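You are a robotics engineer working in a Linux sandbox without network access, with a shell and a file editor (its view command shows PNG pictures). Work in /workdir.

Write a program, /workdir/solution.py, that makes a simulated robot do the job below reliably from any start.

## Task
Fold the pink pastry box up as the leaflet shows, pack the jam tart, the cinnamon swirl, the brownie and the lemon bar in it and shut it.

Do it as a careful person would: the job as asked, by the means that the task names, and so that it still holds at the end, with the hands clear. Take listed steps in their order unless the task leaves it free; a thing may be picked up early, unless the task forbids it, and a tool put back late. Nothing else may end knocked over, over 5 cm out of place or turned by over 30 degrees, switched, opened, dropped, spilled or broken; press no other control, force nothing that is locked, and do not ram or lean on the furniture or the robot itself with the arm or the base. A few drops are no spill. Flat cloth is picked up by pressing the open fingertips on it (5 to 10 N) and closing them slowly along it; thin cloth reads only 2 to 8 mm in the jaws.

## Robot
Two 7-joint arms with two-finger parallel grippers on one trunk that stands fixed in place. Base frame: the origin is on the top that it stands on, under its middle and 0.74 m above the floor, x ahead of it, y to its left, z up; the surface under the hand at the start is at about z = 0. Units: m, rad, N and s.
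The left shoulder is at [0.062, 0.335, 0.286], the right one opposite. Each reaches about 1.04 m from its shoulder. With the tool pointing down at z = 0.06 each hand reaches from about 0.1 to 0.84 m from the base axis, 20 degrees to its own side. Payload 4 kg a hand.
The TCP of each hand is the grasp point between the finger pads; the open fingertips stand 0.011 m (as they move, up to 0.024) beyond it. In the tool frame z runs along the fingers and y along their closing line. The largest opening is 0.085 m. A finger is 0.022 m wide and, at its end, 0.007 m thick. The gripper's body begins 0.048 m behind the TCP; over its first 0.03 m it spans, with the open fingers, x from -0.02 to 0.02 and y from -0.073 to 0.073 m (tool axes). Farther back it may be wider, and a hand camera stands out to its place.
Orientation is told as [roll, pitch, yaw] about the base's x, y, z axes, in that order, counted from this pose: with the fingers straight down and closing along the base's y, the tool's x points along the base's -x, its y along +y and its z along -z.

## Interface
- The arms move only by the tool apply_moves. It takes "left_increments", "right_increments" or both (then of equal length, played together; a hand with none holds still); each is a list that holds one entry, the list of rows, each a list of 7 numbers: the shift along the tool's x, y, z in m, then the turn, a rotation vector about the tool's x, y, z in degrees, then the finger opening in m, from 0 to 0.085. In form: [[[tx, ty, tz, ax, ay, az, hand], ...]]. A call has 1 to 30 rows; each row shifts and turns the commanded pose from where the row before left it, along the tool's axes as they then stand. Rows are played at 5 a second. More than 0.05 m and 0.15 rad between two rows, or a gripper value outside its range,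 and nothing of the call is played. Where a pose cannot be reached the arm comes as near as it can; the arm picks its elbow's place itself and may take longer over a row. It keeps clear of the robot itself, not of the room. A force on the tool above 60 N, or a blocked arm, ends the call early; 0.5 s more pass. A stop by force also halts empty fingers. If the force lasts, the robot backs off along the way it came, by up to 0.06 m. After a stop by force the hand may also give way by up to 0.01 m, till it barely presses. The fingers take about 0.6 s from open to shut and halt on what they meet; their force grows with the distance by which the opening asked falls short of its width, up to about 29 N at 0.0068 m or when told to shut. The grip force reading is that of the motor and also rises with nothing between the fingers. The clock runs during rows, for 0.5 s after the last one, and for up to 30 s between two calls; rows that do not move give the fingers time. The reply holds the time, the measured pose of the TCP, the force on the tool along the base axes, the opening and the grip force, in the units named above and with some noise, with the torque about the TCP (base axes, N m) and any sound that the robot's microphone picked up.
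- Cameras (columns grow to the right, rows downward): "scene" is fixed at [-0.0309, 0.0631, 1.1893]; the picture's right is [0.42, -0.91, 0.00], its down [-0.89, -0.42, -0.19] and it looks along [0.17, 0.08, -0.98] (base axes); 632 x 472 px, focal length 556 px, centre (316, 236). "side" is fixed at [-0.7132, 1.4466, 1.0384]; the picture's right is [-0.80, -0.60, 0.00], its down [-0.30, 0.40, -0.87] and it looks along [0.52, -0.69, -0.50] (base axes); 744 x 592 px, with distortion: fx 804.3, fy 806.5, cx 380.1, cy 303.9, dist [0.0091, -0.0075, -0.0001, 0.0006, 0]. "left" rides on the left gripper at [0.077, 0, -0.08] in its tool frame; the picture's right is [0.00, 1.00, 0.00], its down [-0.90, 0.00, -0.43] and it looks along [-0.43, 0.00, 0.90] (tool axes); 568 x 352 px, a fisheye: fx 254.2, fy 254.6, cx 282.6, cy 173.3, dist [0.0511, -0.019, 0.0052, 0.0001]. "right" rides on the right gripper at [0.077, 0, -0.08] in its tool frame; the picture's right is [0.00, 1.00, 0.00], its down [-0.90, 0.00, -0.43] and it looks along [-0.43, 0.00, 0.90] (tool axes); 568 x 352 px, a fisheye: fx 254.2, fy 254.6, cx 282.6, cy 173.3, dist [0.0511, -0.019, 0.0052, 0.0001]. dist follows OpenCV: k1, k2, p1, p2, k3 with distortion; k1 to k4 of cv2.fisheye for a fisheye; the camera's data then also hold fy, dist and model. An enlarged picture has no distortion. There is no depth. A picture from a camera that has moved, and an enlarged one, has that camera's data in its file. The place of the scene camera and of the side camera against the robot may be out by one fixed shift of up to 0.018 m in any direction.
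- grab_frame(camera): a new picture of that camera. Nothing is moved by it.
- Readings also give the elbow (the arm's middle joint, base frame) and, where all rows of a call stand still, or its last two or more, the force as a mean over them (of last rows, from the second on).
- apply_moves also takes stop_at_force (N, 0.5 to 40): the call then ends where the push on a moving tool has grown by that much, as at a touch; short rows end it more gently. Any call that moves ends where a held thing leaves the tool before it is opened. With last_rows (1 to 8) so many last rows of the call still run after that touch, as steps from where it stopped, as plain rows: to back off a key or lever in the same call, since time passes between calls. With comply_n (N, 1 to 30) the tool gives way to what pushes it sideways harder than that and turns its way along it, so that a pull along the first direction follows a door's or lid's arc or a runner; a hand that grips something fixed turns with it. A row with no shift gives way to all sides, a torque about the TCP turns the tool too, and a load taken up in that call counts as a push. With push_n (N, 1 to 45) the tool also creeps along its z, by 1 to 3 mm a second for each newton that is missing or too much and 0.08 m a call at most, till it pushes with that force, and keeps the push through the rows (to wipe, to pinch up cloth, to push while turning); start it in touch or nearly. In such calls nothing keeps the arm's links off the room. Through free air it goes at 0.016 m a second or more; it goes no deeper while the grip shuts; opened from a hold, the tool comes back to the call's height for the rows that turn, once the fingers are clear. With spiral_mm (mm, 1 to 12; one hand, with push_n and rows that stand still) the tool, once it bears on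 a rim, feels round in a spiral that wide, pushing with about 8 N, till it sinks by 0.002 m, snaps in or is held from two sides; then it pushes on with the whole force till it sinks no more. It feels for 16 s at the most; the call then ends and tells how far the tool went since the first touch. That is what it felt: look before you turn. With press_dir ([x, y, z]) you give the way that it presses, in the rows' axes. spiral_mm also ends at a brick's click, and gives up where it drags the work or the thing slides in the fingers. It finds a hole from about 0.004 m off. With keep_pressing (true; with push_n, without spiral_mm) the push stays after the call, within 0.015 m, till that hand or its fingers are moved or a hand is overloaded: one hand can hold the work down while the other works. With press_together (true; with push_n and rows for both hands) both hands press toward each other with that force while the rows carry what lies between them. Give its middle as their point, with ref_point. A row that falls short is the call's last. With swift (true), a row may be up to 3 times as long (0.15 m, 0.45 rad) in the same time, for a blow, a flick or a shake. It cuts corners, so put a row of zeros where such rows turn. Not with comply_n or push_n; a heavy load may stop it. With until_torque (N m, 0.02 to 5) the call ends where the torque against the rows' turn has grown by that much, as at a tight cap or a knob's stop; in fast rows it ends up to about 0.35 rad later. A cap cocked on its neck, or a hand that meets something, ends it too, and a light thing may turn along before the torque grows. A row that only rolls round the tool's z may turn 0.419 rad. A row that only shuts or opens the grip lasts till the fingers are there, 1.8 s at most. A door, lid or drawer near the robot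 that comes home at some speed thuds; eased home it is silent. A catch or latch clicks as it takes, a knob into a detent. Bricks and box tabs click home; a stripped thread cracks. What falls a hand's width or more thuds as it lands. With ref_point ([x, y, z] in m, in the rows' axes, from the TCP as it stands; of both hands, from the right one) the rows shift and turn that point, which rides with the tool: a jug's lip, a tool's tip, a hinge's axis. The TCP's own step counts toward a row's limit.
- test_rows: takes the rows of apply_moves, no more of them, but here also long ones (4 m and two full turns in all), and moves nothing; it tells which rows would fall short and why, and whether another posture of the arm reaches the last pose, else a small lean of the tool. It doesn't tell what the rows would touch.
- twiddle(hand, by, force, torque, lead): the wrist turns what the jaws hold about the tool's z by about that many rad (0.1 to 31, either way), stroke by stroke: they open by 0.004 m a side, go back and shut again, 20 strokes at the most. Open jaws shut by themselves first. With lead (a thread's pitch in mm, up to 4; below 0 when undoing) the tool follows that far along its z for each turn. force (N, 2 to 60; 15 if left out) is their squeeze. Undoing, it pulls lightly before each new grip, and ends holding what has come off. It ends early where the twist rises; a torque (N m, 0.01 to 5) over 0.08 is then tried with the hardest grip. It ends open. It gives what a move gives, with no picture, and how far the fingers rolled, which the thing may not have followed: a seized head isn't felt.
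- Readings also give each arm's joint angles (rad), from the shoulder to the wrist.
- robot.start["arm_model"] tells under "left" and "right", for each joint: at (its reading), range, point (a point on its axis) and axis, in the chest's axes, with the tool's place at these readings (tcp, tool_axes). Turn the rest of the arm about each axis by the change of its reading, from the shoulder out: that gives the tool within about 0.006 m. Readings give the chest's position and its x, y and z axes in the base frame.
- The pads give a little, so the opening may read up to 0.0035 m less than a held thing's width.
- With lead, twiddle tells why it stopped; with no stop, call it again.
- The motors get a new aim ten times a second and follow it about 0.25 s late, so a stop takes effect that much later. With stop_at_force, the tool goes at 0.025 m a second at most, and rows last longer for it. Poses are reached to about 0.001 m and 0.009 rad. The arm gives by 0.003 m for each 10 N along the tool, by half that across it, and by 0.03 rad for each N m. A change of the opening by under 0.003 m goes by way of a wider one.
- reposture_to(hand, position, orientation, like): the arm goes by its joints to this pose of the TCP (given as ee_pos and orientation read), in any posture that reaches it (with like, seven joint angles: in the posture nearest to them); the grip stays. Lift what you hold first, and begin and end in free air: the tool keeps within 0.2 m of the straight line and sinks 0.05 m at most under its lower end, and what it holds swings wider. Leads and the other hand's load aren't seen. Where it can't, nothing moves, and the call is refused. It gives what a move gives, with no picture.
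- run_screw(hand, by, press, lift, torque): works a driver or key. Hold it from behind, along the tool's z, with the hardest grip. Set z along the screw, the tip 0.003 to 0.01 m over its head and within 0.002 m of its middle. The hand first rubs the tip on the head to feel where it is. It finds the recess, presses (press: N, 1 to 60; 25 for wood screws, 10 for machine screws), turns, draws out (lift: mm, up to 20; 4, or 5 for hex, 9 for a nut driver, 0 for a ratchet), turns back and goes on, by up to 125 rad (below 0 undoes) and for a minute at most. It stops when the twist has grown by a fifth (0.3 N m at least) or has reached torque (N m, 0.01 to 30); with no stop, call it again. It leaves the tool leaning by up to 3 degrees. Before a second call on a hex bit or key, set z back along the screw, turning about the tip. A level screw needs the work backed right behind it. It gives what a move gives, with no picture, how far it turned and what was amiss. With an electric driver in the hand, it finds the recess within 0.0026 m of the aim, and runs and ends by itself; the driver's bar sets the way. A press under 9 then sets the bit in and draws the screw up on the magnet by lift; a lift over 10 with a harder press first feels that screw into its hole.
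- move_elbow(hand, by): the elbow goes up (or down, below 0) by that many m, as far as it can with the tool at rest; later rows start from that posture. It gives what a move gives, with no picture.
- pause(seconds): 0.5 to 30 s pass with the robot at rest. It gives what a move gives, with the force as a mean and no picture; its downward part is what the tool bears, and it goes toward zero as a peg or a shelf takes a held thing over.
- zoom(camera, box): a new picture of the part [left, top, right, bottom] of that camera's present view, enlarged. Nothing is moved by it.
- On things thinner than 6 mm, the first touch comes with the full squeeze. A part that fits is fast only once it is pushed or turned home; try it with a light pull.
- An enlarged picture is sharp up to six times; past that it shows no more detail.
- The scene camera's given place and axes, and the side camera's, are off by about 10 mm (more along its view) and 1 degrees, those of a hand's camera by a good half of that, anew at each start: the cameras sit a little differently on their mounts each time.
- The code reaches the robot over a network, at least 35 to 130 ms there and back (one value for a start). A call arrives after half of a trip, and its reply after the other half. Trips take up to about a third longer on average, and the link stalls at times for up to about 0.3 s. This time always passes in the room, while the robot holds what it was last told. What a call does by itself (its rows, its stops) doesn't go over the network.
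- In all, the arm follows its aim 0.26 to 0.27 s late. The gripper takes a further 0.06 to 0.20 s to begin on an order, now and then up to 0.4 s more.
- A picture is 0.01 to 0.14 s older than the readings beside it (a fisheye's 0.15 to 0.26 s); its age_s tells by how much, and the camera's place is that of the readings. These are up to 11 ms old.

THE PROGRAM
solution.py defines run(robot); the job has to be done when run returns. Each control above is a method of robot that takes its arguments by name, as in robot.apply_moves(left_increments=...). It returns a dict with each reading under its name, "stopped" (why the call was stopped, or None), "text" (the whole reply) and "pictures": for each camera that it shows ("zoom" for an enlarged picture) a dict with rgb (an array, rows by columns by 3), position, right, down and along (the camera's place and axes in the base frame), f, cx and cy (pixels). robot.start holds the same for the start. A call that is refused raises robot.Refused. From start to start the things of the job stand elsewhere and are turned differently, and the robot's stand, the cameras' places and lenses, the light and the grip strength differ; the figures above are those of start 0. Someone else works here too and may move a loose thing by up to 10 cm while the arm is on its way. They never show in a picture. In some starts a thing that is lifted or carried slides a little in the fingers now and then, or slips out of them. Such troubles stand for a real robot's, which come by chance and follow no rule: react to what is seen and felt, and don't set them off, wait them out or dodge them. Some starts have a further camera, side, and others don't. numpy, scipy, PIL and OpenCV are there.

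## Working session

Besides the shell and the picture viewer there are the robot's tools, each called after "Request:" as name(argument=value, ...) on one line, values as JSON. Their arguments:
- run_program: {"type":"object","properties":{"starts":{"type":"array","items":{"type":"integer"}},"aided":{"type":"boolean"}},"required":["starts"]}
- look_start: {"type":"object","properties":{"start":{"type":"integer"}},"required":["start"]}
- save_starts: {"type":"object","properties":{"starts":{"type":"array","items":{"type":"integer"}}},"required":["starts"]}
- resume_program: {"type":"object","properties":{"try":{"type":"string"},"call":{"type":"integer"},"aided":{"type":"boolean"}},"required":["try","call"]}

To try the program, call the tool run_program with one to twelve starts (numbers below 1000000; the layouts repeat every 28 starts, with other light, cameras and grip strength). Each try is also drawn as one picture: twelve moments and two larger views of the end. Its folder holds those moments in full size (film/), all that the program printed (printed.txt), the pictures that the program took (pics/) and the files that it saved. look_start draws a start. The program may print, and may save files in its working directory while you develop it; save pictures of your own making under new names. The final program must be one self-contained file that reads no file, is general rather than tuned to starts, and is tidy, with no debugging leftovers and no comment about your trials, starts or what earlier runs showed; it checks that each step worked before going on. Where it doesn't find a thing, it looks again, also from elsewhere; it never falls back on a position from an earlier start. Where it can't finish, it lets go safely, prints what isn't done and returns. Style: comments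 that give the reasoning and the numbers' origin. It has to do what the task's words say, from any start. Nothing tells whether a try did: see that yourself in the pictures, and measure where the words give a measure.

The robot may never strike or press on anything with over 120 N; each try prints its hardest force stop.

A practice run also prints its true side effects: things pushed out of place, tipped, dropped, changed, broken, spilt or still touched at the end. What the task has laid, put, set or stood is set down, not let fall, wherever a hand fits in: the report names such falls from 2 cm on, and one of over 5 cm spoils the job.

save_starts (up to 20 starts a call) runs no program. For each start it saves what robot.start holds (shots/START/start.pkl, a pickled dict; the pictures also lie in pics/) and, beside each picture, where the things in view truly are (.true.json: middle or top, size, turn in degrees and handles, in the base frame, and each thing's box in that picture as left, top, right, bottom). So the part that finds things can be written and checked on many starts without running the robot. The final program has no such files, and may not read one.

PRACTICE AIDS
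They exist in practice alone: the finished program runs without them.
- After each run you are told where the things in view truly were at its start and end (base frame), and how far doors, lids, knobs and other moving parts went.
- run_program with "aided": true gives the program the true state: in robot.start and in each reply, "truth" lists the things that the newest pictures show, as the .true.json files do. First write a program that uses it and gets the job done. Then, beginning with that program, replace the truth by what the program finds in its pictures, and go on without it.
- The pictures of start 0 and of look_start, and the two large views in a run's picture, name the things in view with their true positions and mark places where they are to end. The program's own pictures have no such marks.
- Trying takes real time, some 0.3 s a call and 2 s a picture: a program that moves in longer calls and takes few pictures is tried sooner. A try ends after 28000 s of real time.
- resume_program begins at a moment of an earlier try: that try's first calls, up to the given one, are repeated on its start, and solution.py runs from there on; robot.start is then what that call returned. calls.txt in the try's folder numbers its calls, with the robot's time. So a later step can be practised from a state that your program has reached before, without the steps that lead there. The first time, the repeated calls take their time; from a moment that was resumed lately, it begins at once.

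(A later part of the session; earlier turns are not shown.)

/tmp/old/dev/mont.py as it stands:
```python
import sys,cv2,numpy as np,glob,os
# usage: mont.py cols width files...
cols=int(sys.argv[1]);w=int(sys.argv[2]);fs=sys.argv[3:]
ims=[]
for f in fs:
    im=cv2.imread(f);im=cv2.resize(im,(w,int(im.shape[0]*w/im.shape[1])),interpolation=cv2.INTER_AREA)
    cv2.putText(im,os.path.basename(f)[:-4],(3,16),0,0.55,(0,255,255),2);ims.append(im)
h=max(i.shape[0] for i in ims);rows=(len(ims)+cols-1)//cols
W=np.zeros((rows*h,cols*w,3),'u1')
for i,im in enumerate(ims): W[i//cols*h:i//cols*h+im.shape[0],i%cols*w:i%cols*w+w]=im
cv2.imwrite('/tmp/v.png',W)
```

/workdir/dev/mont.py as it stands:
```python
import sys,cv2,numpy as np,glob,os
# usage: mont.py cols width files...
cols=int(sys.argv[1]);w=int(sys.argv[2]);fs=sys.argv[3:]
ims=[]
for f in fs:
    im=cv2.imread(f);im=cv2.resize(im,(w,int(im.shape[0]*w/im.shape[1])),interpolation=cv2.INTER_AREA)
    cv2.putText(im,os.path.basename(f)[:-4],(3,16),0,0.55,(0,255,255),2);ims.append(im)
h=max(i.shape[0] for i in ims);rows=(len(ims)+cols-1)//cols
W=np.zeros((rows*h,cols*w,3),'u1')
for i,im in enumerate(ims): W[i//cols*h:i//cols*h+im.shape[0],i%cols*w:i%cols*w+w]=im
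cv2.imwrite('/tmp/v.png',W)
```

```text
truly, parts that move: pink pastry box left lid wing turns from 90 (shut) to 0 (open) degrees: 0 at the start, 0 to 153.3 on the way, 90.5 at the end; pink pastry box left back ear turns from 90 (shut) to 0 (open) degrees: 0 at the start, -11.1 to 149.1 on the way, 89.5 at the end; pink pastry box left side turns from 90 (shut) to 0 (open) degrees: -0 at the start, -0 to 143.2 on the way, 89.9 at the end; pink pastry box lid turns from 90 (shut) to 0 (open) degrees: 0 at the start, -0.9 to 93.1 on the way, 93.1 at the end; pink pastry box lid flap turns from 90 (shut) to 0 (open) degrees: 0 at the start, -1.8 to 120.4 on the way, 86.8 at the end; pink pastry box back wall turns from 90 (shut) to 0 (open) degrees: -0 at the start, -0.6 to 90.5 on the way, 87.8 at the end; pink pastry box left front ear turns from 90 (shut) to 0 (open) degrees: -0 at the start, -11.1 to 142.6 on the way, 89.6 at the end; pink pastry box right lid wing turns from 90 (shut) to 0 (open) degrees: 0 at the start, 0 to 151.9 on the way, 89.4 at the end
While trying to fold in the front ears: the left arm fell short.
The box is folded, packed and shut.

start 339: the program ran to its end; ended at 1285 s after 575 calls; force stops 0; side effects: none; picture: runs/077_start339/film.png
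truly, at the start (base frame, m): pink pastry box middle [0.12, 0.17, 0.001], turned -2.0 degrees; jam tart middle [0.312, -0.17, 0.017], turned -134.0 degrees; pink pastry box inside top [0.12, 0.171, 0.002], turned -2.0 degrees; cinnamon swirl middle [0.257, -0.234, 0.017], turned -94.0 degrees; brownie middle [0.378, -0.237, 0.017], turned -126.0 degrees; lemon bar middle [0.322, -0.298, 0.017], turned 146.0 degrees; pink pastry box right front ear middle [0.225, 0.073, 0.001], turned to -0.0 degrees (shut 90.0, open 0.0); serving slate middle [0.318, -0.234, 0.004], turned -134.0 degrees; pink pastry box right side middle [0.228, 0.167, 0.001], turned to -0.0 degrees (shut 90.0, open 0.0); pink pastry box inner wall middle [0.115, 0.017, 0.001], turned to -0.0 degrees (shut 90.0, open 0.0); pink pastry box wall top middle [0.116, 0.046, 0.001], turned to -0.0 degrees (shut 90.0, open 0.0); pink pastry box front wall middle [0.117, 0.076, 0.001], turned to -0.0 degrees (shut 90.0, open 0.0); pink pastry box right back ear middle [0.23, 0.26, 0.001], turned to 0.0 degrees (shut 90.0, open 0.0); pink pastry box left front ear middle [0.009, 0.079, 0.001], turned to -0.0 degrees (shut 90.0, open 0.0)
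truly, at the end (base frame, m): pink pastry box middle [0.516, -0.063, 0.001], turned 179.0 degrees; jam tart middle [0.482, -0.093, 0.011], turned 83.0 degrees; cinnamon swirl middle [0.538, -0.094, 0.011], turned 0.0 degrees; brownie middle [0.554, -0.049, 0.011], turned -19.0 degrees; lemon bar middle [0.489, -0.043, 0.011], turned -24.0 degrees; pink pastry box wall top middle [0.517, 0.002, 0.055], turned to 89.6 degrees (shut 90.0, open 0.0); pink pastry box lid flap middle [0.517, -0.004, 0.032], turned to 87.4 degrees (shut 90.0, open 0.0); pink pastry box front wall middle [0.517, 0.004, 0.028], turned to 89.5 degrees (shut 90.0, open 0.0); pink pastry box inner wall middle [0.517, -0.001, 0.028], turned to 89.7 degrees (shut 90.0, open 0.0); pink pastry box lid middle [0.516, -0.069, 0.055], turned to 92.5 degrees (shut 90.0, open 0.0); pink pastry box right front ear middle [0.465, 0.002, 0.028], turned to 89.6 degrees (shut 90.0, open 0.0); pink pastry box left front ear middle [0.569, 0.001, 0.028], turned to 89.6 degrees (shut 90.0, open 0.0); pink pastry box right lid wing middle [0.439, -0.065, 0.034], turned to 90.8 degrees (shut 90.0, open 0.0); pink pastry box right side middle [0.435, -0.062, 0.028], turned to 89.6 degrees (shut 90.0, open 0.0); pink pastry box left lid wing middle [0.593, -0.066, 0.034], turned to 92.1 degrees (shut 90.0, open 0.0); pink pastry box right back ear middle [0.463, -0.128, 0.028], turned to 89.5 degrees (shut 90.0, open 0.0)
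truly, parts that move: pink pastry box right front ear turns from 90 (shut) to 0 (open) degrees: -0 at the start, -12.3 to 139.6 on the way, 89.6 at the end; pink pastry box right side turns from 90 (shut) to 0 (open) degrees: -0 at the start, -0 to 143.8 on the way, 89.6 at the end; pink pastry box inner wall turns from 90 (shut) to 0 (open) degrees: -0 at the start, -1.5 to 105.9 on the way, 89.7 at the end; pink pastry box wall top turns from 90 (shut) to 0 (open) degrees: -0 at the start, -0 to 102.8 on the way, 89.6 at the end; pink pastry box front wall turns from 90 (shut) to 0 (open) degrees: -0 at the start, -0 to 91.3 on the way, 89.5 at the end; pink pastry box right back ear turns from 90 (shut) to 0 (open) degrees: 0 at the start, -12.3 to 151.1 on the way, 89.5 at the end; pink pastry box left front ear turns from 90 (shut) to 0 (open) degrees: -0 at the start, -10.3 to 142.6 on the way, 89.6 at the end; pink pastry box back wall turns from 90 (shut) to 0 (open) degrees: -0 at the start, -0.5 to 90.5 on the way, 87.8 at the end
The box is folded, packed and shut.

start 340: the program ran to its end; ended at 1260 s after 563 calls; force stops 0; side effects: none; picture: runs/077_start340/film.png
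truly, at the start (base frame, m): pink pastry box middle [0.197, 0.054, 0.001], turned -91.0 degrees; jam tart middle [0.215, -0.234, 0.017], turned -68.0 degrees; pink pastry box inside top [0.198, 0.054, 0.002], turned -91.0 degrees; cinnamon swirl middle [0.25, -0.31, 0.017], turned -28.0 degrees; brownie middle [0.302, -0.2, 0.017], turned -60.0 degrees; lemon bar middle [0.336, -0.276, 0.017], turned -148.0 degrees; pink pastry box right lid wing middle [0.384, -0.047, 0.001], turned to 0.0 degrees (shut 90.0, open 0.0); pink pastry box right back ear middle [0.289, -0.055, 0.001], turned to 0.0 degrees (shut 90.0, open 0.0); pink pastry box lid middle [0.382, 0.051, 0.001], turned to 0.0 degrees (shut 90.0, open 0.0); pink pastry box back wall middle [0.291, 0.053, 0.001], turned to -0.0 degrees (shut 90.0, open 0.0); pink pastry box lid flap middle [0.468, 0.05, 0.001], turned to 0.0 degrees (shut 90.0, open 0.0); pink pastry box right side middle [0.196, -0.054, 0.001], turned to -0.0 degrees (shut 90.0, open 0.0); pink pastry box left lid wing middle [0.386, 0.149, 0.001], turned to 0.0 degrees (shut 90.0, open 0.0); serving slate middle [0.275, -0.255, 0.004], turned -68.0 degrees; pink pastry box left back ear middle [0.292, 0.16, 0.001], turned to 0.0 degrees (shut 90.0, open 0.0); pink pastry box right front ear middle [0.102, -0.053, 0.001], turned to -0.0 degrees (shut 90.0, open 0.0)
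truly, at the end (base frame, m): pink pastry box middle [0.187, 0.121, 0.001], turned -99.0 degrees; jam tart middle [0.211, 0.08, 0.011], turned -49.0 degrees; cinnamon swirl middle [0.224, 0.131, 0.011], turned 48.0 degrees; brownie middle [0.178, 0.156, 0.011], turned 62.0 degrees; lemon bar middle [0.167, 0.097, 0.011], turned -123.0 degrees; pink pastry box wall top middle [0.123, 0.131, 0.055], turned to 90.0 degrees (shut 90.0, open 0.0); pink pastry box front wall middle [0.121, 0.132, 0.028], turned to 89.5 degrees (shut 90.0, open 0.0); pink pastry box lid middle [0.193, 0.12, 0.054], turned to 93.0 degrees (shut 90.0, open 0.0); pink pastry box lid flap middle [0.129, 0.13, 0.03], turned to 86.9 degrees (shut 90.0, open 0.0); pink pastry box inner wall middle [0.126, 0.131, 0.028], turned to 89.2 degrees (shut 90.0, open 0.0); pink pastry box right front ear middle [0.115, 0.08, 0.028], turned to 89.6 degrees (shut 90.0, open 0.0); pink pastry box left front ear middle [0.131, 0.182, 0.028], turned to 89.6 degrees (shut 90.0, open 0.0); pink pastry box left lid wing middle [0.202, 0.196, 0.033], turned to 93.0 degrees (shut 90.0, open 0.0); pink pastry box left back ear middle [0.26, 0.163, 0.028], turned to 89.5 degrees (shut 90.0, open 0.0); pink pastry box left side middle [0.2, 0.201, 0.028], turned to 89.5 degrees (shut 90.0, open 0.0); pink pastry box back wall middle [0.254, 0.11, 0.028], turned to 87.8 degrees (shut 90.0, open 0.0)
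truly, parts that move: pink pastry box right lid wing turns from 90 (shut) to 0 (open) degrees: 0 at the start, 0 to 152.4 on the way, 90.2 at the end; pink pastry box right back ear turns from 90 (shut) to 0 (open) degrees: 0 at the start, -9.8 to 156.4 on the way, 89.5 at the end; pink pastry box lid turns from 90 (shut) to 0 (open) degrees: 0 at the start, -0.6 to 93.1 on the way, 93 at the end; pink pastry box back wall turns from 90 (shut) to 0 (open) degrees: -0 at the start, -0.7 to 90.5 on the way, 87.8 at the end; pink pastry box lid flap turns from 90 (shut) to 0 (open) degrees: 0 at the start, -2 to 119.3 on the way, 86.9 at the end; pink pastry box right side turns from 90 (shut) to 0 (open) degrees: -0 at the start, -0 to 142.6 on the way, 89.8 at the end; pink pastry box left lid wing turns from 90 (shut) to 0 (open) degrees: 0 at the start, 0 to 157.5 on the way, 93 at the end; pink pastry box left back ear turns from 90 (shut) to 0 (open) degrees: 0 at the start, -16.1 to 154.8 on the way, 89.5 at the end
The box is folded, packed and shut.

start 341: the program ran to its end; ended at 1168 s after 541 calls; force stops 0; side effects: none; picture: runs/077_start341/film.png
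truly, at the start (base frame, m): pink pastry box middle [0.15, 0.088, 0.001], turned -96.0 degrees; jam tart middle [0.218, -0.304, 0.017], turned -82.0 degrees; pink pastry box inside top [0.152, 0.088, 0.002], turned -96.0 degrees; cinnamon swirl middle [0.233, -0.387, 0.017], turned -42.0 degrees; brownie middle [0.311, -0.294, 0.017], turned -74.0 degrees; lemon bar middle [0.324, -0.376, 0.017], turned -162.0 degrees; pink pastry box right lid wing middle [0.327, -0.03, 0.001], turned to 0.0 degrees (shut 90.0, open 0.0); pink pastry box lid flap middle [0.42, 0.059, 0.001], turned to 0.0 degrees (shut 90.0, open 0.0); pink pastry box lid middle [0.334, 0.068, 0.001], turned to 0.0 degrees (shut 90.0, open 0.0); pink pastry box right back ear middle [0.232, -0.029, 0.001], turned to 0.0 degrees (shut 90.0, open 0.0); pink pastry box back wall middle [0.244, 0.078, 0.001], turned to -0.0 degrees (shut 90.0, open 0.0); pink pastry box left lid wing middle [0.348, 0.165, 0.001], turned to 0.0 degrees (shut 90.0, open 0.0); pink pastry box right side middle [0.139, -0.02, 0.001], turned to -0.0 degrees (shut 90.0, open 0.0); pink pastry box left back ear middle [0.255, 0.185, 0.001], turned to 0.0 degrees (shut 90.0, open 0.0); pink pastry box left side middle [0.162, 0.195, 0.001], turned to -0.0 degrees (shut 90.0, open 0.0); serving slate middle [0.271, -0.34, 0.004], turned -82.0 degrees
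truly, at the end (base frame, m): pink pastry box middle [0.473, -0.068, 0.001], turned 177.0 degrees; jam tart middle [0.435, -0.095, 0.011], turned -107.0 degrees; pink pastry box inside top [0.473, -0.069, 0.002], turned 177.0 degrees; cinnamon swirl middle [0.49, -0.102, 0.011], turned -49.0 degrees; brownie middle [0.509, -0.055, 0.011], turned -21.0 degrees; lemon bar middle [0.449, -0.051, 0.011], turned 154.0 degrees; pink pastry box wall top middle [0.477, -0.003, 0.055], turned to 88.5 degrees (shut 90.0, open 0.0); pink pastry box lid flap middle [0.477, -0.009, 0.032], turned to 87.6 degrees (shut 90.0, open 0.0); pink pastry box front wall middle [0.477, -0.001, 0.028], turned to 89.5 degrees (shut 90.0, open 0.0); pink pastry box inner wall middle [0.477, -0.006, 0.029], turned to 90.8 degrees (shut 90.0, open 0.0); pink pastry box right front ear middle [0.425, 0.0, 0.028], turned to 89.6 degrees (shut 90.0, open 0.0); pink pastry box left front ear middle [0.529, -0.006, 0.028], turned to 89.6 degrees (shut 90.0, open 0.0); pink pastry box lid middle [0.473, -0.074, 0.055], turned to 92.2 degrees (shut 90.0, open 0.0); pink pastry box right lid wing middle [0.396, -0.066, 0.034], turned to 90.8 degrees (shut 90.0, open 0.0); pink pastry box left lid wing middle [0.551, -0.074, 0.034], turned to 90.0 degrees (shut 90.0, open 0.0); pink pastry box right side middle [0.393, -0.063, 0.028], turned to 89.9 degrees (shut 90.0, open 0.0)
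truly, parts that move: pink pastry box right lid wing turns from 90 (shut) to 0 (open) degrees: 0 at the start, 0 to 153.4 on the way, 90.8 at the end; pink pastry box lid flap turns from 90 (shut) to 0 (open) degrees: 0 at the start, -1.8 to 118.4 on the way, 87.6 at the end; pink pastry box lid turns from 90 (shut) to 0 (open) degrees: 0 at the start, -0.6 to 92.4 on the way, 92.2 at the end; pink pastry box right back ear turns from 90 (shut) to 0 (open) degrees: 0 at the start, -20.1 to 153.9 on the way, 89.5 at the end; pink pastry box back wall turns from 90 (shut) to 0 (open) degrees: -0 at the start, -0.1 to 90.5 on the way, 87.8 at the end; pink pastry box left lid wing turns from 90 (shut) to 0 (open) degrees: 0 at the start, 0 to 152 on the way, 90 at the end; pink pastry box right side turns from 90 (shut) to 0 (open) degrees: -0 at the start, -0 to 146.4 on the way, 89.9 at the end; pink pastry box left back ear turns from 90 (shut) to 0 (open) degrees: 0 at the start, -14.5 to 152.6 on the way, 89.5 at the end
The box is folded, packed and shut.

start 342: the program ran to its end; ended at 1246 s after 576 calls; force stops 0; side effects: none; picture: runs/077_start342/film.png
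truly, at the start (base frame, m): pink pastry box middle [0.214, -0.008, 0.001], turned -92.0 degrees; jam tart middle [0.354, -0.253, 0.018], turned 130.0 degrees; pink pastry box inside top [0.215, -0.008, 0.002], turned -92.0 degrees; cinnamon swirl middle [0.297, -0.191, 0.019], turned 170.0 degrees; brownie middle [0.28, -0.311, 0.018], turned 138.0 degrees; lemon bar middle [0.225, -0.249, 0.018], turned 50.0 degrees; pink pastry box lid flap middle [0.485, -0.02, 0.001], turned to 0.0 degrees (shut 90.0, open 0.0); pink pastry box right lid wing middle [0.398, -0.114, 0.001], turned to -0.0 degrees (shut 90.0, open 0.0); pink pastry box lid middle [0.399, -0.016, 0.001], turned to 0.0 degrees (shut 90.0, open 0.0); pink pastry box left lid wing middle [0.406, 0.082, 0.001], turned to 0.0 degrees (shut 90.0, open 0.0); pink pastry box right back ear middle [0.303, -0.12, 0.001], turned to -0.0 degrees (shut 90.0, open 0.0); pink pastry box back wall middle [0.308, -0.012, 0.001], turned to 0.0 degrees (shut 90.0, open 0.0); pink pastry box left back ear middle [0.312, 0.095, 0.001], turned to 0.0 degrees (shut 90.0, open 0.0); serving slate middle [0.29, -0.251, 0.005], turned 130.0 degrees; pink pastry box right side middle [0.21, -0.116, 0.001], turned to -0.1 degrees (shut 90.0, open 0.0)
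truly, at the end (base frame, m): pink pastry box middle [0.194, 0.11, 0.001], turned -101.0 degrees; jam tart middle [0.215, 0.067, 0.011], turned -15.0 degrees; pink pastry box inside top [0.195, 0.11, 0.002], turned -101.0 degrees; cinnamon swirl middle [0.228, 0.122, 0.011], turned 164.0 degrees; brownie middle [0.187, 0.15, 0.011], turned 57.0 degrees; lemon bar middle [0.17, 0.087, 0.011], turned -124.0 degrees; pink pastry box wall top middle [0.13, 0.123, 0.055], turned to 91.1 degrees (shut 90.0, open 0.0); pink pastry box lid middle [0.2, 0.109, 0.055], turned to 92.6 degrees (shut 90.0, open 0.0); pink pastry box lid flap middle [0.136, 0.121, 0.031], turned to 87.2 degrees (shut 90.0, open 0.0); pink pastry box front wall middle [0.128, 0.123, 0.028], turned to 89.5 degrees (shut 90.0, open 0.0); pink pastry box inner wall middle [0.133, 0.122, 0.028], turned to 88.1 degrees (shut 90.0, open 0.0); pink pastry box right front ear middle [0.121, 0.071, 0.028], turned to 89.6 degrees (shut 90.0, open 0.0); pink pastry box left front ear middle [0.14, 0.173, 0.028], turned to 89.6 degrees (shut 90.0, open 0.0); pink pastry box left lid wing middle [0.211, 0.186, 0.034], turned to 91.0 degrees (shut 90.0, open 0.0); pink pastry box left side middle [0.209, 0.19, 0.028], turned to 89.9 degrees (shut 90.0, open 0.0); pink pastry box left back ear middle [0.268, 0.15, 0.028], turned to 89.5 degrees (shut 90.0, open 0.0)
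truly, parts that move: pink pastry box lid flap turns from 90 (shut) to 0 (open) degrees: 0 at the start, -1.7 to 119.4 on the way, 87.2 at the end; pink pastry box right lid wing turns from 90 (shut) to 0 (open) degrees: -0 at the start, -0 to 153.4 on the way, 90 at the end; pink pastry box lid turns from 90 (shut) to 0 (open) degrees: 0 at the start, -0.6 to 92.8 on the way, 92.6 at the end; pink pastry box left lid wing turns from 90 (shut) to 0 (open) degrees: 0 at the start, 0 to 153.7 on the way, 91 at the end; pink pastry box right back ear turns from 90 (shut) to 0 (open) degrees: -0 at the start, -12.3 to 152.8 on the way, 89.5 at the end; pink pastry box back wall turns from 90 (shut) to 0 (open) degrees: 0 at the start, -0.3 to 90.5 on the way, 87.8 at the end; pink pastry box left back ear turns from 90 (shut) to 0 (open) degrees: 0 at the start, -17.9 to 150.9 on the way, 89.5 at the end; pink pastry box right side turns from 90 (shut) to 0 (open) degrees: -0.1 at the start, -0.1 to 143.8 on the way, 89.4 at the end
While trying to pack the pastries: the brownie is not where it was.
The box is folded, packed and shut.

start 343: the program ran to its end; ended at 1221 s after 543 calls; force stops 0; side effects: none; picture: runs/077_start343/film.png
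truly, at the start (base frame, m): pink pastry box middle [0.222, 0.17, 0.001], turned -122.0 degrees; jam tart middle [0.288, -0.164, 0.017], turned -105.0 degrees; pink pastry box inside top [0.223, 0.17, 0.002], turned -122.0 degrees; cinnamon swirl middle [0.27, -0.246, 0.017], turned -65.0 degrees; brownie middle [0.378, -0.19, 0.017], turned -97.0 degrees; lemon bar middle [0.359, -0.271, 0.017], turned 175.0 degrees; pink pastry box left lid wing middle [0.433, 0.154, 0.001], turned to 0.0 degrees (shut 90.0, open 0.0); pink pastry box lid middle [0.378, 0.073, 0.001], turned to 0.0 degrees (shut 90.0, open 0.0); pink pastry box lid flap middle [0.452, 0.027, 0.001], turned to 0.0 degrees (shut 90.0, open 0.0); pink pastry box left back ear middle [0.358, 0.212, 0.001], turned to 0.0 degrees (shut 90.0, open 0.0); pink pastry box back wall middle [0.302, 0.12, 0.001], turned to -0.0 degrees (shut 90.0, open 0.0); pink pastry box right lid wing middle [0.33, -0.012, 0.001], turned to 0.0 degrees (shut 90.0, open 0.0); pink pastry box right back ear middle [0.244, 0.029, 0.001], turned to 0.0 degrees (shut 90.0, open 0.0); pink pastry box left side middle [0.279, 0.262, 0.001], turned to -0.0 degrees (shut 90.0, open 0.0); serving slate middle [0.323, -0.217, 0.004], turned -105.0 degrees; pink pastry box right side middle [0.165, 0.078, 0.001], turned to -0.0 degrees (shut 90.0, open 0.0)
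truly, at the end (base frame, m): pink pastry box middle [0.189, 0.131, 0.001], turned -92.0 degrees; jam tart middle [0.218, 0.088, 0.011], turned 21.0 degrees; pink pastry box inside top [0.19, 0.131, 0.002], turned -92.0 degrees; cinnamon swirl middle [0.222, 0.148, 0.011], turned -60.0 degrees; brownie middle [0.179, 0.169, 0.011], turned -110.0 degrees; lemon bar middle [0.17, 0.102, 0.011], turned -116.0 degrees; pink pastry box lid middle [0.194, 0.131, 0.055], turned to 92.6 degrees (shut 90.0, open 0.0); pink pastry box wall top middle [0.124, 0.134, 0.055], turned to 90.4 degrees (shut 90.0, open 0.0); pink pastry box back wall middle [0.257, 0.128, 0.028], turned to 87.8 degrees (shut 90.0, open 0.0); pink pastry box left back ear middle [0.256, 0.181, 0.028], turned to 89.5 degrees (shut 90.0, open 0.0); pink pastry box right back ear middle [0.252, 0.076, 0.028], turned to 89.5 degrees (shut 90.0, open 0.0); pink pastry box left lid wing middle [0.194, 0.208, 0.034], turned to 91.7 degrees (shut 90.0, open 0.0); pink pastry box right lid wing middle [0.188, 0.055, 0.034], turned to 92.4 degrees (shut 90.0, open 0.0); pink pastry box lid flap middle [0.13, 0.134, 0.031], turned to 87.2 degrees (shut 90.0, open 0.0); pink pastry box left side middle [0.192, 0.212, 0.028], turned to 89.5 degrees (shut 90.0, open 0.0); pink pastry box right side middle [0.186, 0.05, 0.028], turned to 89.6 degrees (shut 90.0, open 0.0)
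truly, parts that move: pink pastry box left lid wing turns from 90 (shut) to 0 (open) degrees: 0 at the start, 0 to 155.4 on the way, 91.7 at the end; pink pastry box lid turns from 90 (shut) to 0 (open) degrees: 0 at the start, -0.7 to 93 on the way, 92.6 at the end; pink pastry box lid flap turns from 90 (shut) to 0 (open) degrees: 0 at the start, -1.9 to 116.7 on the way, 87.2 at the end; pink pastry box left back ear turns from 90 (shut) to 0 (open) degrees: 0 at the start, -13.1 to 151.9 on the way, 89.5 at the end; pink pastry box back wall turns from 90 (shut) to 0 (open) degrees: -0 at the start, -0.1 to 90.5 on the way, 87.8 at the end; pink pastry box right lid wing turns from 90 (shut) to 0 (open) degrees: 0 at the start, 0 to 157.5 on the way, 92.4 at the end; pink pastry box right back ear turns from 90 (shut) to 0 (open) degrees: 0 at the start, -18.8 to 151.5 on the way, 89.5 at the end; pink pastry box left side turns from 90 (shut) to 0 (open) degrees: -0 at the start, -0 to 144.2 on the way, 89.5 at the end
While trying to put up the sides: the right arm fell short.
The box is folded, packed and shut.

start 344: the program ran to its end; ended at 1243 s after 536 calls; force stops 0; side effects: none; picture: runs/077_start344/film.png
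truly, at the start (base frame, m): pink pastry box middle [0.385, 0.121, 0.001], turned -154.0 degrees; jam tart middle [0.235, -0.275, 0.017], turned 27.0 degrees; pink pastry box inside top [0.385, 0.12, 0.002], turned -154.0 degrees; cinnamon swirl middle [0.309, -0.234, 0.017], turned 67.0 degrees; brownie middle [0.195, -0.19, 0.017], turned 35.0 degrees; lemon bar middle [0.268, -0.151, 0.017], turned -53.0 degrees; pink pastry box left side middle [0.482, 0.168, 0.001], turned to -0.0 degrees (shut 90.0, open 0.0); pink pastry box back wall middle [0.426, 0.036, 0.001], turned to -0.0 degrees (shut 90.0, open 0.0); pink pastry box left back ear middle [0.522, 0.084, 0.001], turned to 0.0 degrees (shut 90.0, open 0.0); pink pastry box front wall middle [0.344, 0.206, 0.001], turned to -0.0 degrees (shut 90.0, open 0.0); pink pastry box left front ear middle [0.441, 0.253, 0.001], turned to -0.0 degrees (shut 90.0, open 0.0); pink pastry box lid middle [0.465, -0.045, 0.001], turned to 0.0 degrees (shut 90.0, open 0.0); pink pastry box left lid wing middle [0.555, -0.006, 0.001], turned to 0.0 degrees (shut 90.0, open 0.0); pink pastry box right side middle [0.287, 0.075, 0.001], turned to -0.0 degrees (shut 90.0, open 0.0); pink pastry box wall top middle [0.331, 0.233, 0.001], turned to -0.0 degrees (shut 90.0, open 0.0); pink pastry box right back ear middle [0.328, -0.01, 0.001], turned to 0.0 degrees (shut 90.0, open 0.0)
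truly, at the end (base frame, m): pink pastry box middle [0.189, 0.124, 0.001], turned -95.0 degrees; jam tart middle [0.217, 0.081, 0.011], turned 70.0 degrees; pink pastry box inside top [0.19, 0.124, 0.002], turned -95.0 degrees; cinnamon swirl middle [0.223, 0.139, 0.011], turned 67.0 degrees; brownie middle [0.177, 0.16, 0.011], turned -113.0 degrees; lemon bar middle [0.168, 0.099, 0.011], turned -119.0 degrees; pink pastry box wall top middle [0.124, 0.13, 0.055], turned to 90.0 degrees (shut 90.0, open 0.0); pink pastry box lid flap middle [0.13, 0.129, 0.031], turned to 87.3 degrees (shut 90.0, open 0.0); pink pastry box front wall middle [0.121, 0.13, 0.028], turned to 89.5 degrees (shut 90.0, open 0.0); pink pastry box lid middle [0.194, 0.124, 0.055], turned to 92.6 degrees (shut 90.0, open 0.0); pink pastry box inner wall middle [0.127, 0.13, 0.028], turned to 89.2 degrees (shut 90.0, open 0.0); pink pastry box right front ear middle [0.119, 0.078, 0.028], turned to 89.6 degrees (shut 90.0, open 0.0); pink pastry box left front ear middle [0.128, 0.182, 0.028], turned to 89.6 degrees (shut 90.0, open 0.0); pink pastry box left back ear middle [0.258, 0.171, 0.028], turned to 89.5 degrees (shut 90.0, open 0.0); pink pastry box back wall middle [0.256, 0.118, 0.028], turned to 87.8 degrees (shut 90.0, open 0.0); pink pastry box left side middle [0.196, 0.205, 0.028], turned to 89.4 degrees (shut 90.0, open 0.0)
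truly, parts that move: pink pastry box left side turns from 90 (shut) to 0 (open) degrees: -0 at the start, -0 to 143.9 on the way, 89.4 at the end; pink pastry box back wall turns from 90 (shut) to 0 (open) degrees: -0 at the start, -0.1 to 90.5 on the way, 87.8 at the end; pink pastry box left back ear turns from 90 (shut) to 0 (open) degrees: 0 at the start, -12.5 to 151.3 on the way, 89.5 at the end; pink pastry box front wall turns from 90 (shut) to 0 (open) degrees: -0 at the start, -0 to 91 on the way, 89.5 at the end; pink pastry box left front ear turns from 90 (shut) to 0 (open) degrees: -0 at the start, -12.6 to 143 on the way, 89.6 at the end; pink pastry box lid turns from 90 (shut) to 0 (open) degrees: 0 at the start, -0.7 to 92.9 on the way, 92.6 at the end; pink pastry box left lid wing turns from 90 (shut) to 0 (open) degrees: 0 at the start, 0 to 154.8 on the way, 91.5 at the end; pink pastry box right side turns from 90 (shut) to 0 (open) degrees: -0 at the start, -0 to 143.5 on the way, 90 at the end
While trying to lock the inner wall: the hands are in each other's way.
The box is folded, packed and shut.

start 345: the program ran to its end; ended at 1380 s after 614 calls; force stops 0; side effects: none; picture: runs/077_start345/film.png
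truly, at the start (base frame, m): pink pastry box middle [0.163, 0.117, 0.001], turned -107.0 degrees; jam tart middle [0.219, -0.152, 0.017], turned 82.0 degrees; pink pastry box inside top [0.164, 0.117, 0.002], turned -107.0 degrees; cinnamon swirl middle [0.227, -0.068, 0.019], turned 122.0 degrees; brownie middle [0.127, -0.137, 0.018], turned 90.0 degrees; lemon bar middle [0.136, -0.055, 0.019], turned 2.0 degrees; pink pastry box left lid wing middle [0.372, 0.156, 0.001], turned to 0.0 degrees (shut 90.0, open 0.0); pink pastry box lid flap middle [0.422, 0.038, 0.001], turned to -0.0 degrees (shut 90.0, open 0.0); pink pastry box lid middle [0.34, 0.063, 0.001], turned to 0.0 degrees (shut 90.0, open 0.0); pink pastry box left back ear middle [0.284, 0.193, 0.001], turned to 0.0 degrees (shut 90.0, open 0.0); pink pastry box back wall middle [0.253, 0.09, 0.001], turned to 0.0 degrees (shut 90.0, open 0.0); pink pastry box right lid wing middle [0.314, -0.032, 0.001], turned to -0.0 degrees (shut 90.0, open 0.0); pink pastry box left side middle [0.195, 0.221, 0.001], turned to -0.0 degrees (shut 90.0, open 0.0); pink pastry box right back ear middle [0.221, -0.013, 0.001], turned to 0.0 degrees (shut 90.0, open 0.0); pink pastry box right side middle [0.131, 0.014, 0.001], turned to -0.1 degrees (shut 90.0, open 0.0); serving slate middle [0.178, -0.104, 0.005], turned 82.0 degrees
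truly, at the end (base frame, m): pink pastry box middle [0.407, -0.088, 0.001], turned 0.0 degrees; jam tart middle [0.444, -0.061, 0.011], turned 120.0 degrees; cinnamon swirl middle [0.387, -0.057, 0.011], turned 177.0 degrees; brownie middle [0.374, -0.104, 0.011], turned 162.0 degrees; lemon bar middle [0.432, -0.108, 0.011], turned 156.0 degrees; pink pastry box wall top middle [0.407, -0.153, 0.055], turned to 91.0 degrees (shut 90.0, open 0.0); pink pastry box lid flap middle [0.407, -0.147, 0.032], turned to 87.5 degrees (shut 90.0, open 0.0); pink pastry box front wall middle [0.407, -0.155, 0.028], turned to 89.5 degrees (shut 90.0, open 0.0); pink pastry box inner wall middle [0.407, -0.15, 0.028], turned to 88.2 degrees (shut 90.0, open 0.0); pink pastry box lid middle [0.407, -0.082, 0.055], turned to 92.3 degrees (shut 90.0, open 0.0); pink pastry box right front ear middle [0.459, -0.153, 0.028], turned to 89.6 degrees (shut 90.0, open 0.0); pink pastry box left lid wing middle [0.33, -0.086, 0.034], turned to 90.8 degrees (shut 90.0, open 0.0); pink pastry box left side middle [0.326, -0.088, 0.028], turned to 90.5 degrees (shut 90.0, open 0.0); pink pastry box left back ear middle [0.355, -0.023, 0.028], turned to 90.2 degrees (shut 90.0, open 0.0); pink pastry box back wall middle [0.407, -0.02, 0.028], turned to 87.8 degrees (shut 90.0, open 0.0); pink pastry box right side middle [0.488, -0.088, 0.028], turned to 89.4 degrees (shut 90.0, open 0.0)
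truly, parts that move: pink pastry box left lid wing turns from 90 (shut) to 0 (open) degrees: 0 at the start, 0 to 154.1 on the way, 90.8 at the end; pink pastry box lid flap turns from 90 (shut) to 0 (open) degrees: -0 at the start, -1.7 to 117.5 on the way, 87.5 at the end; pink pastry box lid turns from 90 (shut) to 0 (open) degrees: 0 at the start, -0.6 to 92.5 on the way, 92.3 at the end; pink pastry box left back ear turns from 90 (shut) to 0 (open) degrees: 0 at the start, -16.3 to 156.5 on the way, 90.2 at the end; pink pastry box back wall turns from 90 (shut) to 0 (open) degrees: 0 at the start, -0.2 to 90.5 on the way, 87.8 at the end; pink pastry box right lid wing turns from 90 (shut) to 0 (open) degrees: -0 at the start, -0 to 153.6 on the way, 90.5 at the end; pink pastry box left side turns from 90 (shut) to 0 (open) degrees: -0 at the start, -0 to 145.1 on the way, 90.5 at the end; pink pastry box right back ear turns from 90 (shut) to 0 (open) degrees: 0 at the start, -12.3 to 151.4 on the way, 89.6 at the end
The box is folded, packed and shut.

start 346: the program ran to its end; ended at 1355 s after 614 calls; force stops 0; side effects: none; picture: runs/077_start346/film.png
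truly, at the start (base frame, m): pink pastry box middle [0.136, 0.159, 0.001], turned -127.0 degrees; jam tart middle [0.176, -0.207, 0.017], turned 88.0 degrees; pink pastry box inside top [0.137, 0.159, 0.002], turned -127.0 degrees; cinnamon swirl middle [0.175, -0.123, 0.017], turned 128.0 degrees; brownie middle [0.082, -0.201, 0.017], turned 96.0 degrees; lemon bar middle [0.083, -0.118, 0.017], turned 8.0 degrees; pink pastry box lid flap middle [0.352, -0.004, 0.001], turned to 0.0 degrees (shut 90.0, open 0.0); pink pastry box lid middle [0.283, 0.048, 0.001], turned to 0.0 degrees (shut 90.0, open 0.0); pink pastry box left lid wing middle [0.345, 0.125, 0.001], turned to 0.0 degrees (shut 90.0, open 0.0); pink pastry box right lid wing middle [0.227, -0.032, 0.001], turned to 0.0 degrees (shut 90.0, open 0.0); pink pastry box back wall middle [0.211, 0.103, 0.001], turned to -0.0 degrees (shut 90.0, open 0.0); pink pastry box left back ear middle [0.275, 0.189, 0.001], turned to 0.0 degrees (shut 90.0, open 0.0); pink pastry box right back ear middle [0.146, 0.017, 0.001], turned to 0.0 degrees (shut 90.0, open 0.0); serving slate middle [0.13, -0.163, 0.004], turned 88.0 degrees; pink pastry box left side middle [0.201, 0.246, 0.001], turned to -0.0 degrees (shut 90.0, open 0.0); pink pastry box right side middle [0.071, 0.073, 0.001], turned to -0.0 degrees (shut 90.0, open 0.0)
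truly, at the end (base frame, m): pink pastry box middle [0.421, 0.069, 0.001], turned -179.0 degrees; jam tart middle [0.384, 0.037, 0.011], turned 167.0 degrees; pink pastry box inside top [0.421, 0.068, 0.002], turned -179.0 degrees; cinnamon swirl middle [0.44, 0.037, 0.011], turned -135.0 degrees; brownie middle [0.459, 0.084, 0.011], turned 163.0 degrees; lemon bar middle [0.396, 0.086, 0.011], turned -22.0 degrees; pink pastry box wall top middle [0.42, 0.134, 0.055], turned to 89.3 degrees (shut 90.0, open 0.0); pink pastry box lid flap middle [0.42, 0.128, 0.031], turned to 87.4 degrees (shut 90.0, open 0.0); pink pastry box front wall middle [0.42, 0.136, 0.028], turned to 89.5 degrees (shut 90.0, open 0.0); pink pastry box inner wall middle [0.42, 0.131, 0.028], turned to 89.9 degrees (shut 90.0, open 0.0); pink pastry box left front ear middle [0.472, 0.135, 0.028], turned to 89.6 degrees (shut 90.0, open 0.0); pink pastry box right front ear middle [0.368, 0.133, 0.028], turned to 89.6 degrees (shut 90.0, open 0.0); pink pastry box lid middle [0.421, 0.063, 0.055], turned to 92.5 degrees (shut 90.0, open 0.0); pink pastry box left lid wing middle [0.499, 0.068, 0.034], turned to 90.7 degrees (shut 90.0, open 0.0); pink pastry box right lid wing middle [0.344, 0.065, 0.034], turned to 89.4 degrees (shut 90.0, open 0.0); pink pastry box left side middle [0.502, 0.071, 0.028], turned to 89.8 degrees (shut 90.0, open 0.0)
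truly, parts that move: pink pastry box lid flap turns from 90 (shut) to 0 (open) degrees: 0 at the start, -2.6 to 118.8 on the way, 87.4 at the end; pink pastry box lid turns from 90 (shut) to 0 (open) degrees: 0 at the start, -0.7 to 92.7 on the way, 92.5 at the end; pink pastry box left lid wing turns from 90 (shut) to 0 (open) degrees: 0 at the start, 0 to 153.1 on the way, 90.7 at the end; pink pastry box right lid wing turns from 90 (shut) to 0 (open) degrees: 0 at the start, 0 to 151.9 on the way, 89.4 at the end; pink pastry box back wall turns from 90 (shut) to 0 (open) degrees: -0 at the start, -0.6 to 90.5 on the way, 87.8 at the end; pink pastry box left back ear turns from 90 (shut) to 0 (open) degrees: 0 at the start, -18.9 to 152.8 on the way, 89.5 at the end; pink pastry box right back ear turns from 90 (shut) to 0 (open) degrees: 0 at the start, -13.2 to 152.2 on the way, 89.5 at the end; pink pastry box left side turns from 90 (shut) to 0 (open) degrees: -0 at the start, -0 to 146 on the way, 89.8 at the end
The box is folded, packed and shut.

start 347: the program ran to its end; ended at 1244 s after 568 calls; force stops 0; side effects: none; picture: runs/077_start347/film.png
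truly, at the start (base frame, m): pink pastry box middle [0.246, 0.163, 0.001], turned 44.0 degrees; jam tart middle [0.261, -0.271, 0.017], turned 24.0 degrees; pink pastry box inside top [0.245, 0.164, 0.002], turned 44.0 degrees; cinnamon swirl middle [0.336, -0.234, 0.017], turned 64.0 degrees; brownie middle [0.224, -0.185, 0.017], turned 32.0 degrees; lemon bar middle [0.299, -0.149, 0.017], turned -56.0 degrees; pink pastry box right front ear middle [0.389, 0.171, 0.001], turned to -0.0 degrees (shut 90.0, open 0.0); pink pastry box inner wall middle [0.352, 0.054, 0.001], turned to -0.0 degrees (shut 90.0, open 0.0); pink pastry box wall top middle [0.332, 0.074, 0.001], turned to -0.0 degrees (shut 90.0, open 0.0); pink pastry box front wall middle [0.312, 0.095, 0.001], turned to -0.0 degrees (shut 90.0, open 0.0); pink pastry box right side middle [0.323, 0.238, 0.001], turned to -0.0 degrees (shut 90.0, open 0.0); serving slate middle [0.28, -0.211, 0.004], turned 24.0 degrees; pink pastry box left front ear middle [0.234, 0.021, 0.001], turned to -0.0 degrees (shut 90.0, open 0.0)
truly, at the end (base frame, m): pink pastry box middle [0.47, -0.139, 0.001], turned 6.0 degrees; jam tart middle [0.503, -0.105, 0.011], turned 68.0 degrees; pink pastry box inside top [0.47, -0.137, 0.002], turned 6.0 degrees; cinnamon swirl middle [0.446, -0.106, 0.011], turned 165.0 degrees; brownie middle [0.44, -0.157, 0.011], turned 167.0 degrees; lemon bar middle [0.498, -0.154, 0.011], turned 162.0 degrees; pink pastry box wall top middle [0.476, -0.203, 0.055], turned to 89.1 degrees (shut 90.0, open 0.0); pink pastry box front wall middle [0.476, -0.206, 0.028], turned to 89.5 degrees (shut 90.0, open 0.0); pink pastry box lid flap middle [0.476, -0.197, 0.03], turned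 to 86.7 degrees (shut 90.0, open 0.0); pink pastry box inner wall middle [0.476, -0.201, 0.028], turned to 90.2 degrees (shut 90.0, open 0.0); pink pastry box left front ear middle [0.425, -0.208, 0.028], turned to 89.6 degrees (shut 90.0, open 0.0); pink pastry box right front ear middle [0.528, -0.198, 0.028], turned to 89.6 degrees (shut 90.0, open 0.0); pink pastry box lid middle [0.469, -0.133, 0.054], turned to 93.2 degrees (shut 90.0, open 0.0); pink pastry box left lid wing middle [0.393, -0.144, 0.033], turned to 92.0 degrees (shut 90.0, open 0.0); pink pastry box right lid wing middle [0.546, -0.129, 0.033], turned to 91.4 degrees (shut 90.0, open 0.0); pink pastry box left side middle [0.389, -0.146, 0.028], turned to 89.5 degrees (shut 90.0, open 0.0)
truly, parts that move: pink pastry box right front ear turns from 90 (shut) to 0 (open) degrees: -0 at the start, -17.8 to 145.4 on the way, 89.6 at the end; pink pastry box inner wall turns from 90 (shut) to 0 (open) degrees: -0 at the start, -0 to 106.4 on the way, 90.2 at the end; pink pastry box wall top turns from 90 (shut) to 0 (open) degrees: -0 at the start, -0 to 102.7 on the way, 89.1 at the end; pink pastry box front wall turns from 90 (shut) to 0 (open) degrees: -0 at the start, -0 to 91.4 on the way, 89.5 at the end; pink pastry box right side turns from 90 (shut) to 0 (open) degrees: -0 at the start, -0 to 145.6 on the way, 89.2 at the end; pink pastry box left front ear turns from 90 (shut) to 0 (open) degrees: -0 at the start, -18.1 to 140.9 on the way, 89.6 at the end; pink pastry box left side turns from 90 (shut) to 0 (open) degrees: -0 at the start, -0 to 145.7 on the way, 89.5 at the end; pink pastry box back wall turns from 90 (shut) to 0 (open) degrees: -0 at the start, -0.5 to 90.5 on the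 way, 87.8 at the end
The box is folded, packed and shut.
```

```bash
cd /workdir; for d in runs/077_*; do echo "--- $d"; cut -c1-160 $d/printed.txt; done
```

```text
--- runs/077_start336
While trying to fold in the front ears: the right arm would fall short.
The box is folded, packed and shut.
--- runs/077_start337
The box is folded, packed and shut.
--- runs/077_start338
While trying to fold in the front ears: the left arm fell short.
The box is folded, packed and shut.
--- runs/077_start339
The box is folded, packed and shut.
--- runs/077_start340
The box is folded, packed and shut.
--- runs/077_start341
The box is folded, packed and shut.
--- runs/077_start342
While trying to pack the pastries: the brownie is not where it was.
The box is folded, packed and shut.
--- runs/077_start343
While trying to put up the sides: the right arm fell short.
The box is folded, packed and shut.
--- runs/077_start344
While trying to lock the inner wall: the hands are in each other's way.
The box is folded, packed and shut.
--- runs/077_start345
The box is folded, packed and shut.
--- runs/077_start346
The box is folded, packed and shut.
--- runs/077_start347
The box is folded, packed and shut.
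```

View /workdir/runs/077_start345/film.png

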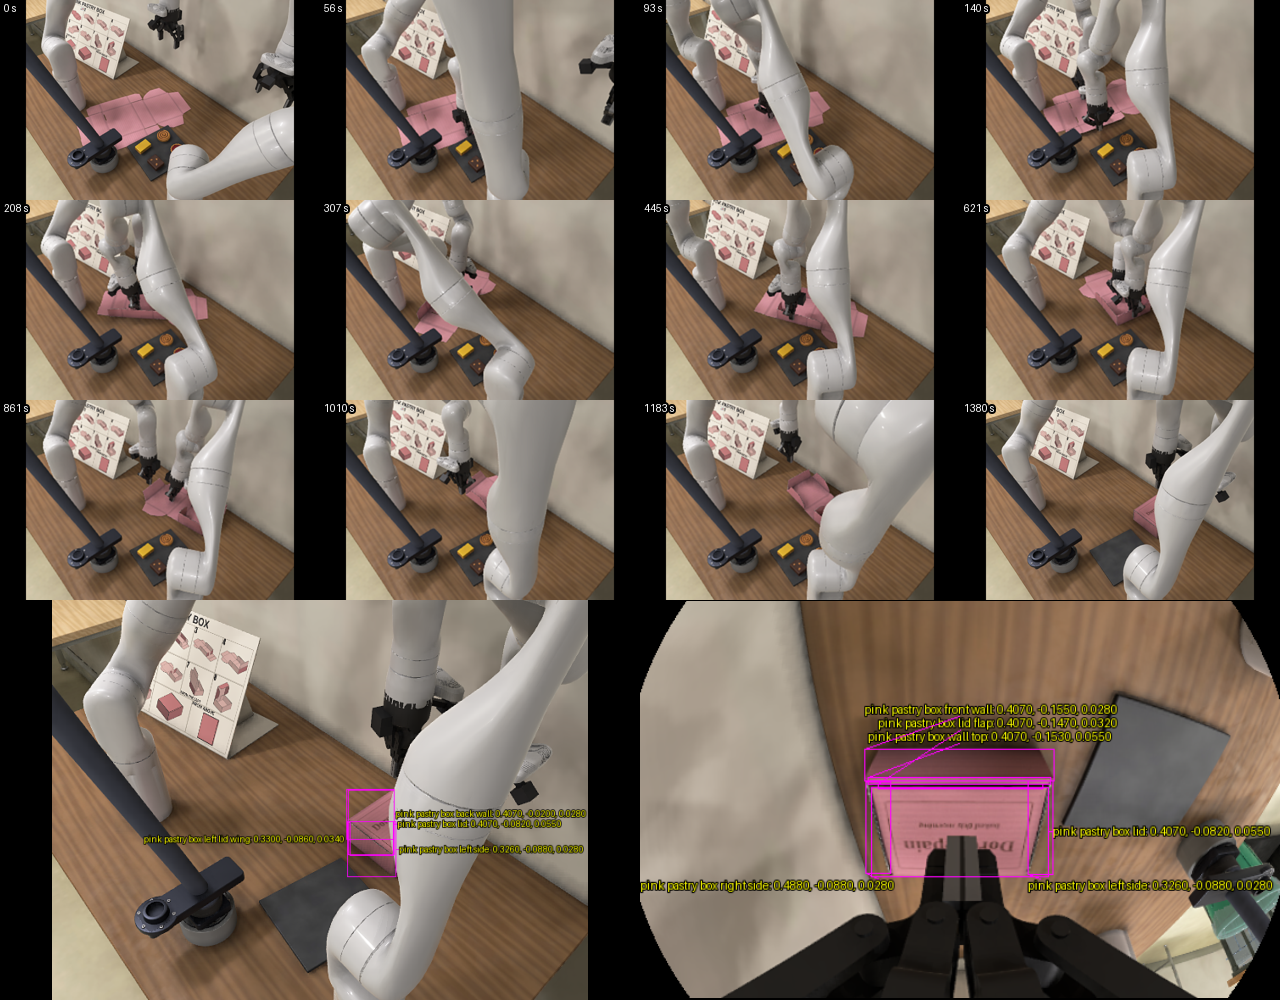

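```bash
cd /workdir && fs=""; for d in runs/077_*; do fs="$fs $(ls $d/pics/*.png | sort -V | tail -1)"; done; echo $fs | tr ' ' '\n' | head -3; python3 dev/mont.py 4 380 $fs
```

```text
runs/077_start336/pics/673_left.png
runs/077_start337/pics/641_right.png
runs/077_start338/pics/643_left.png
```

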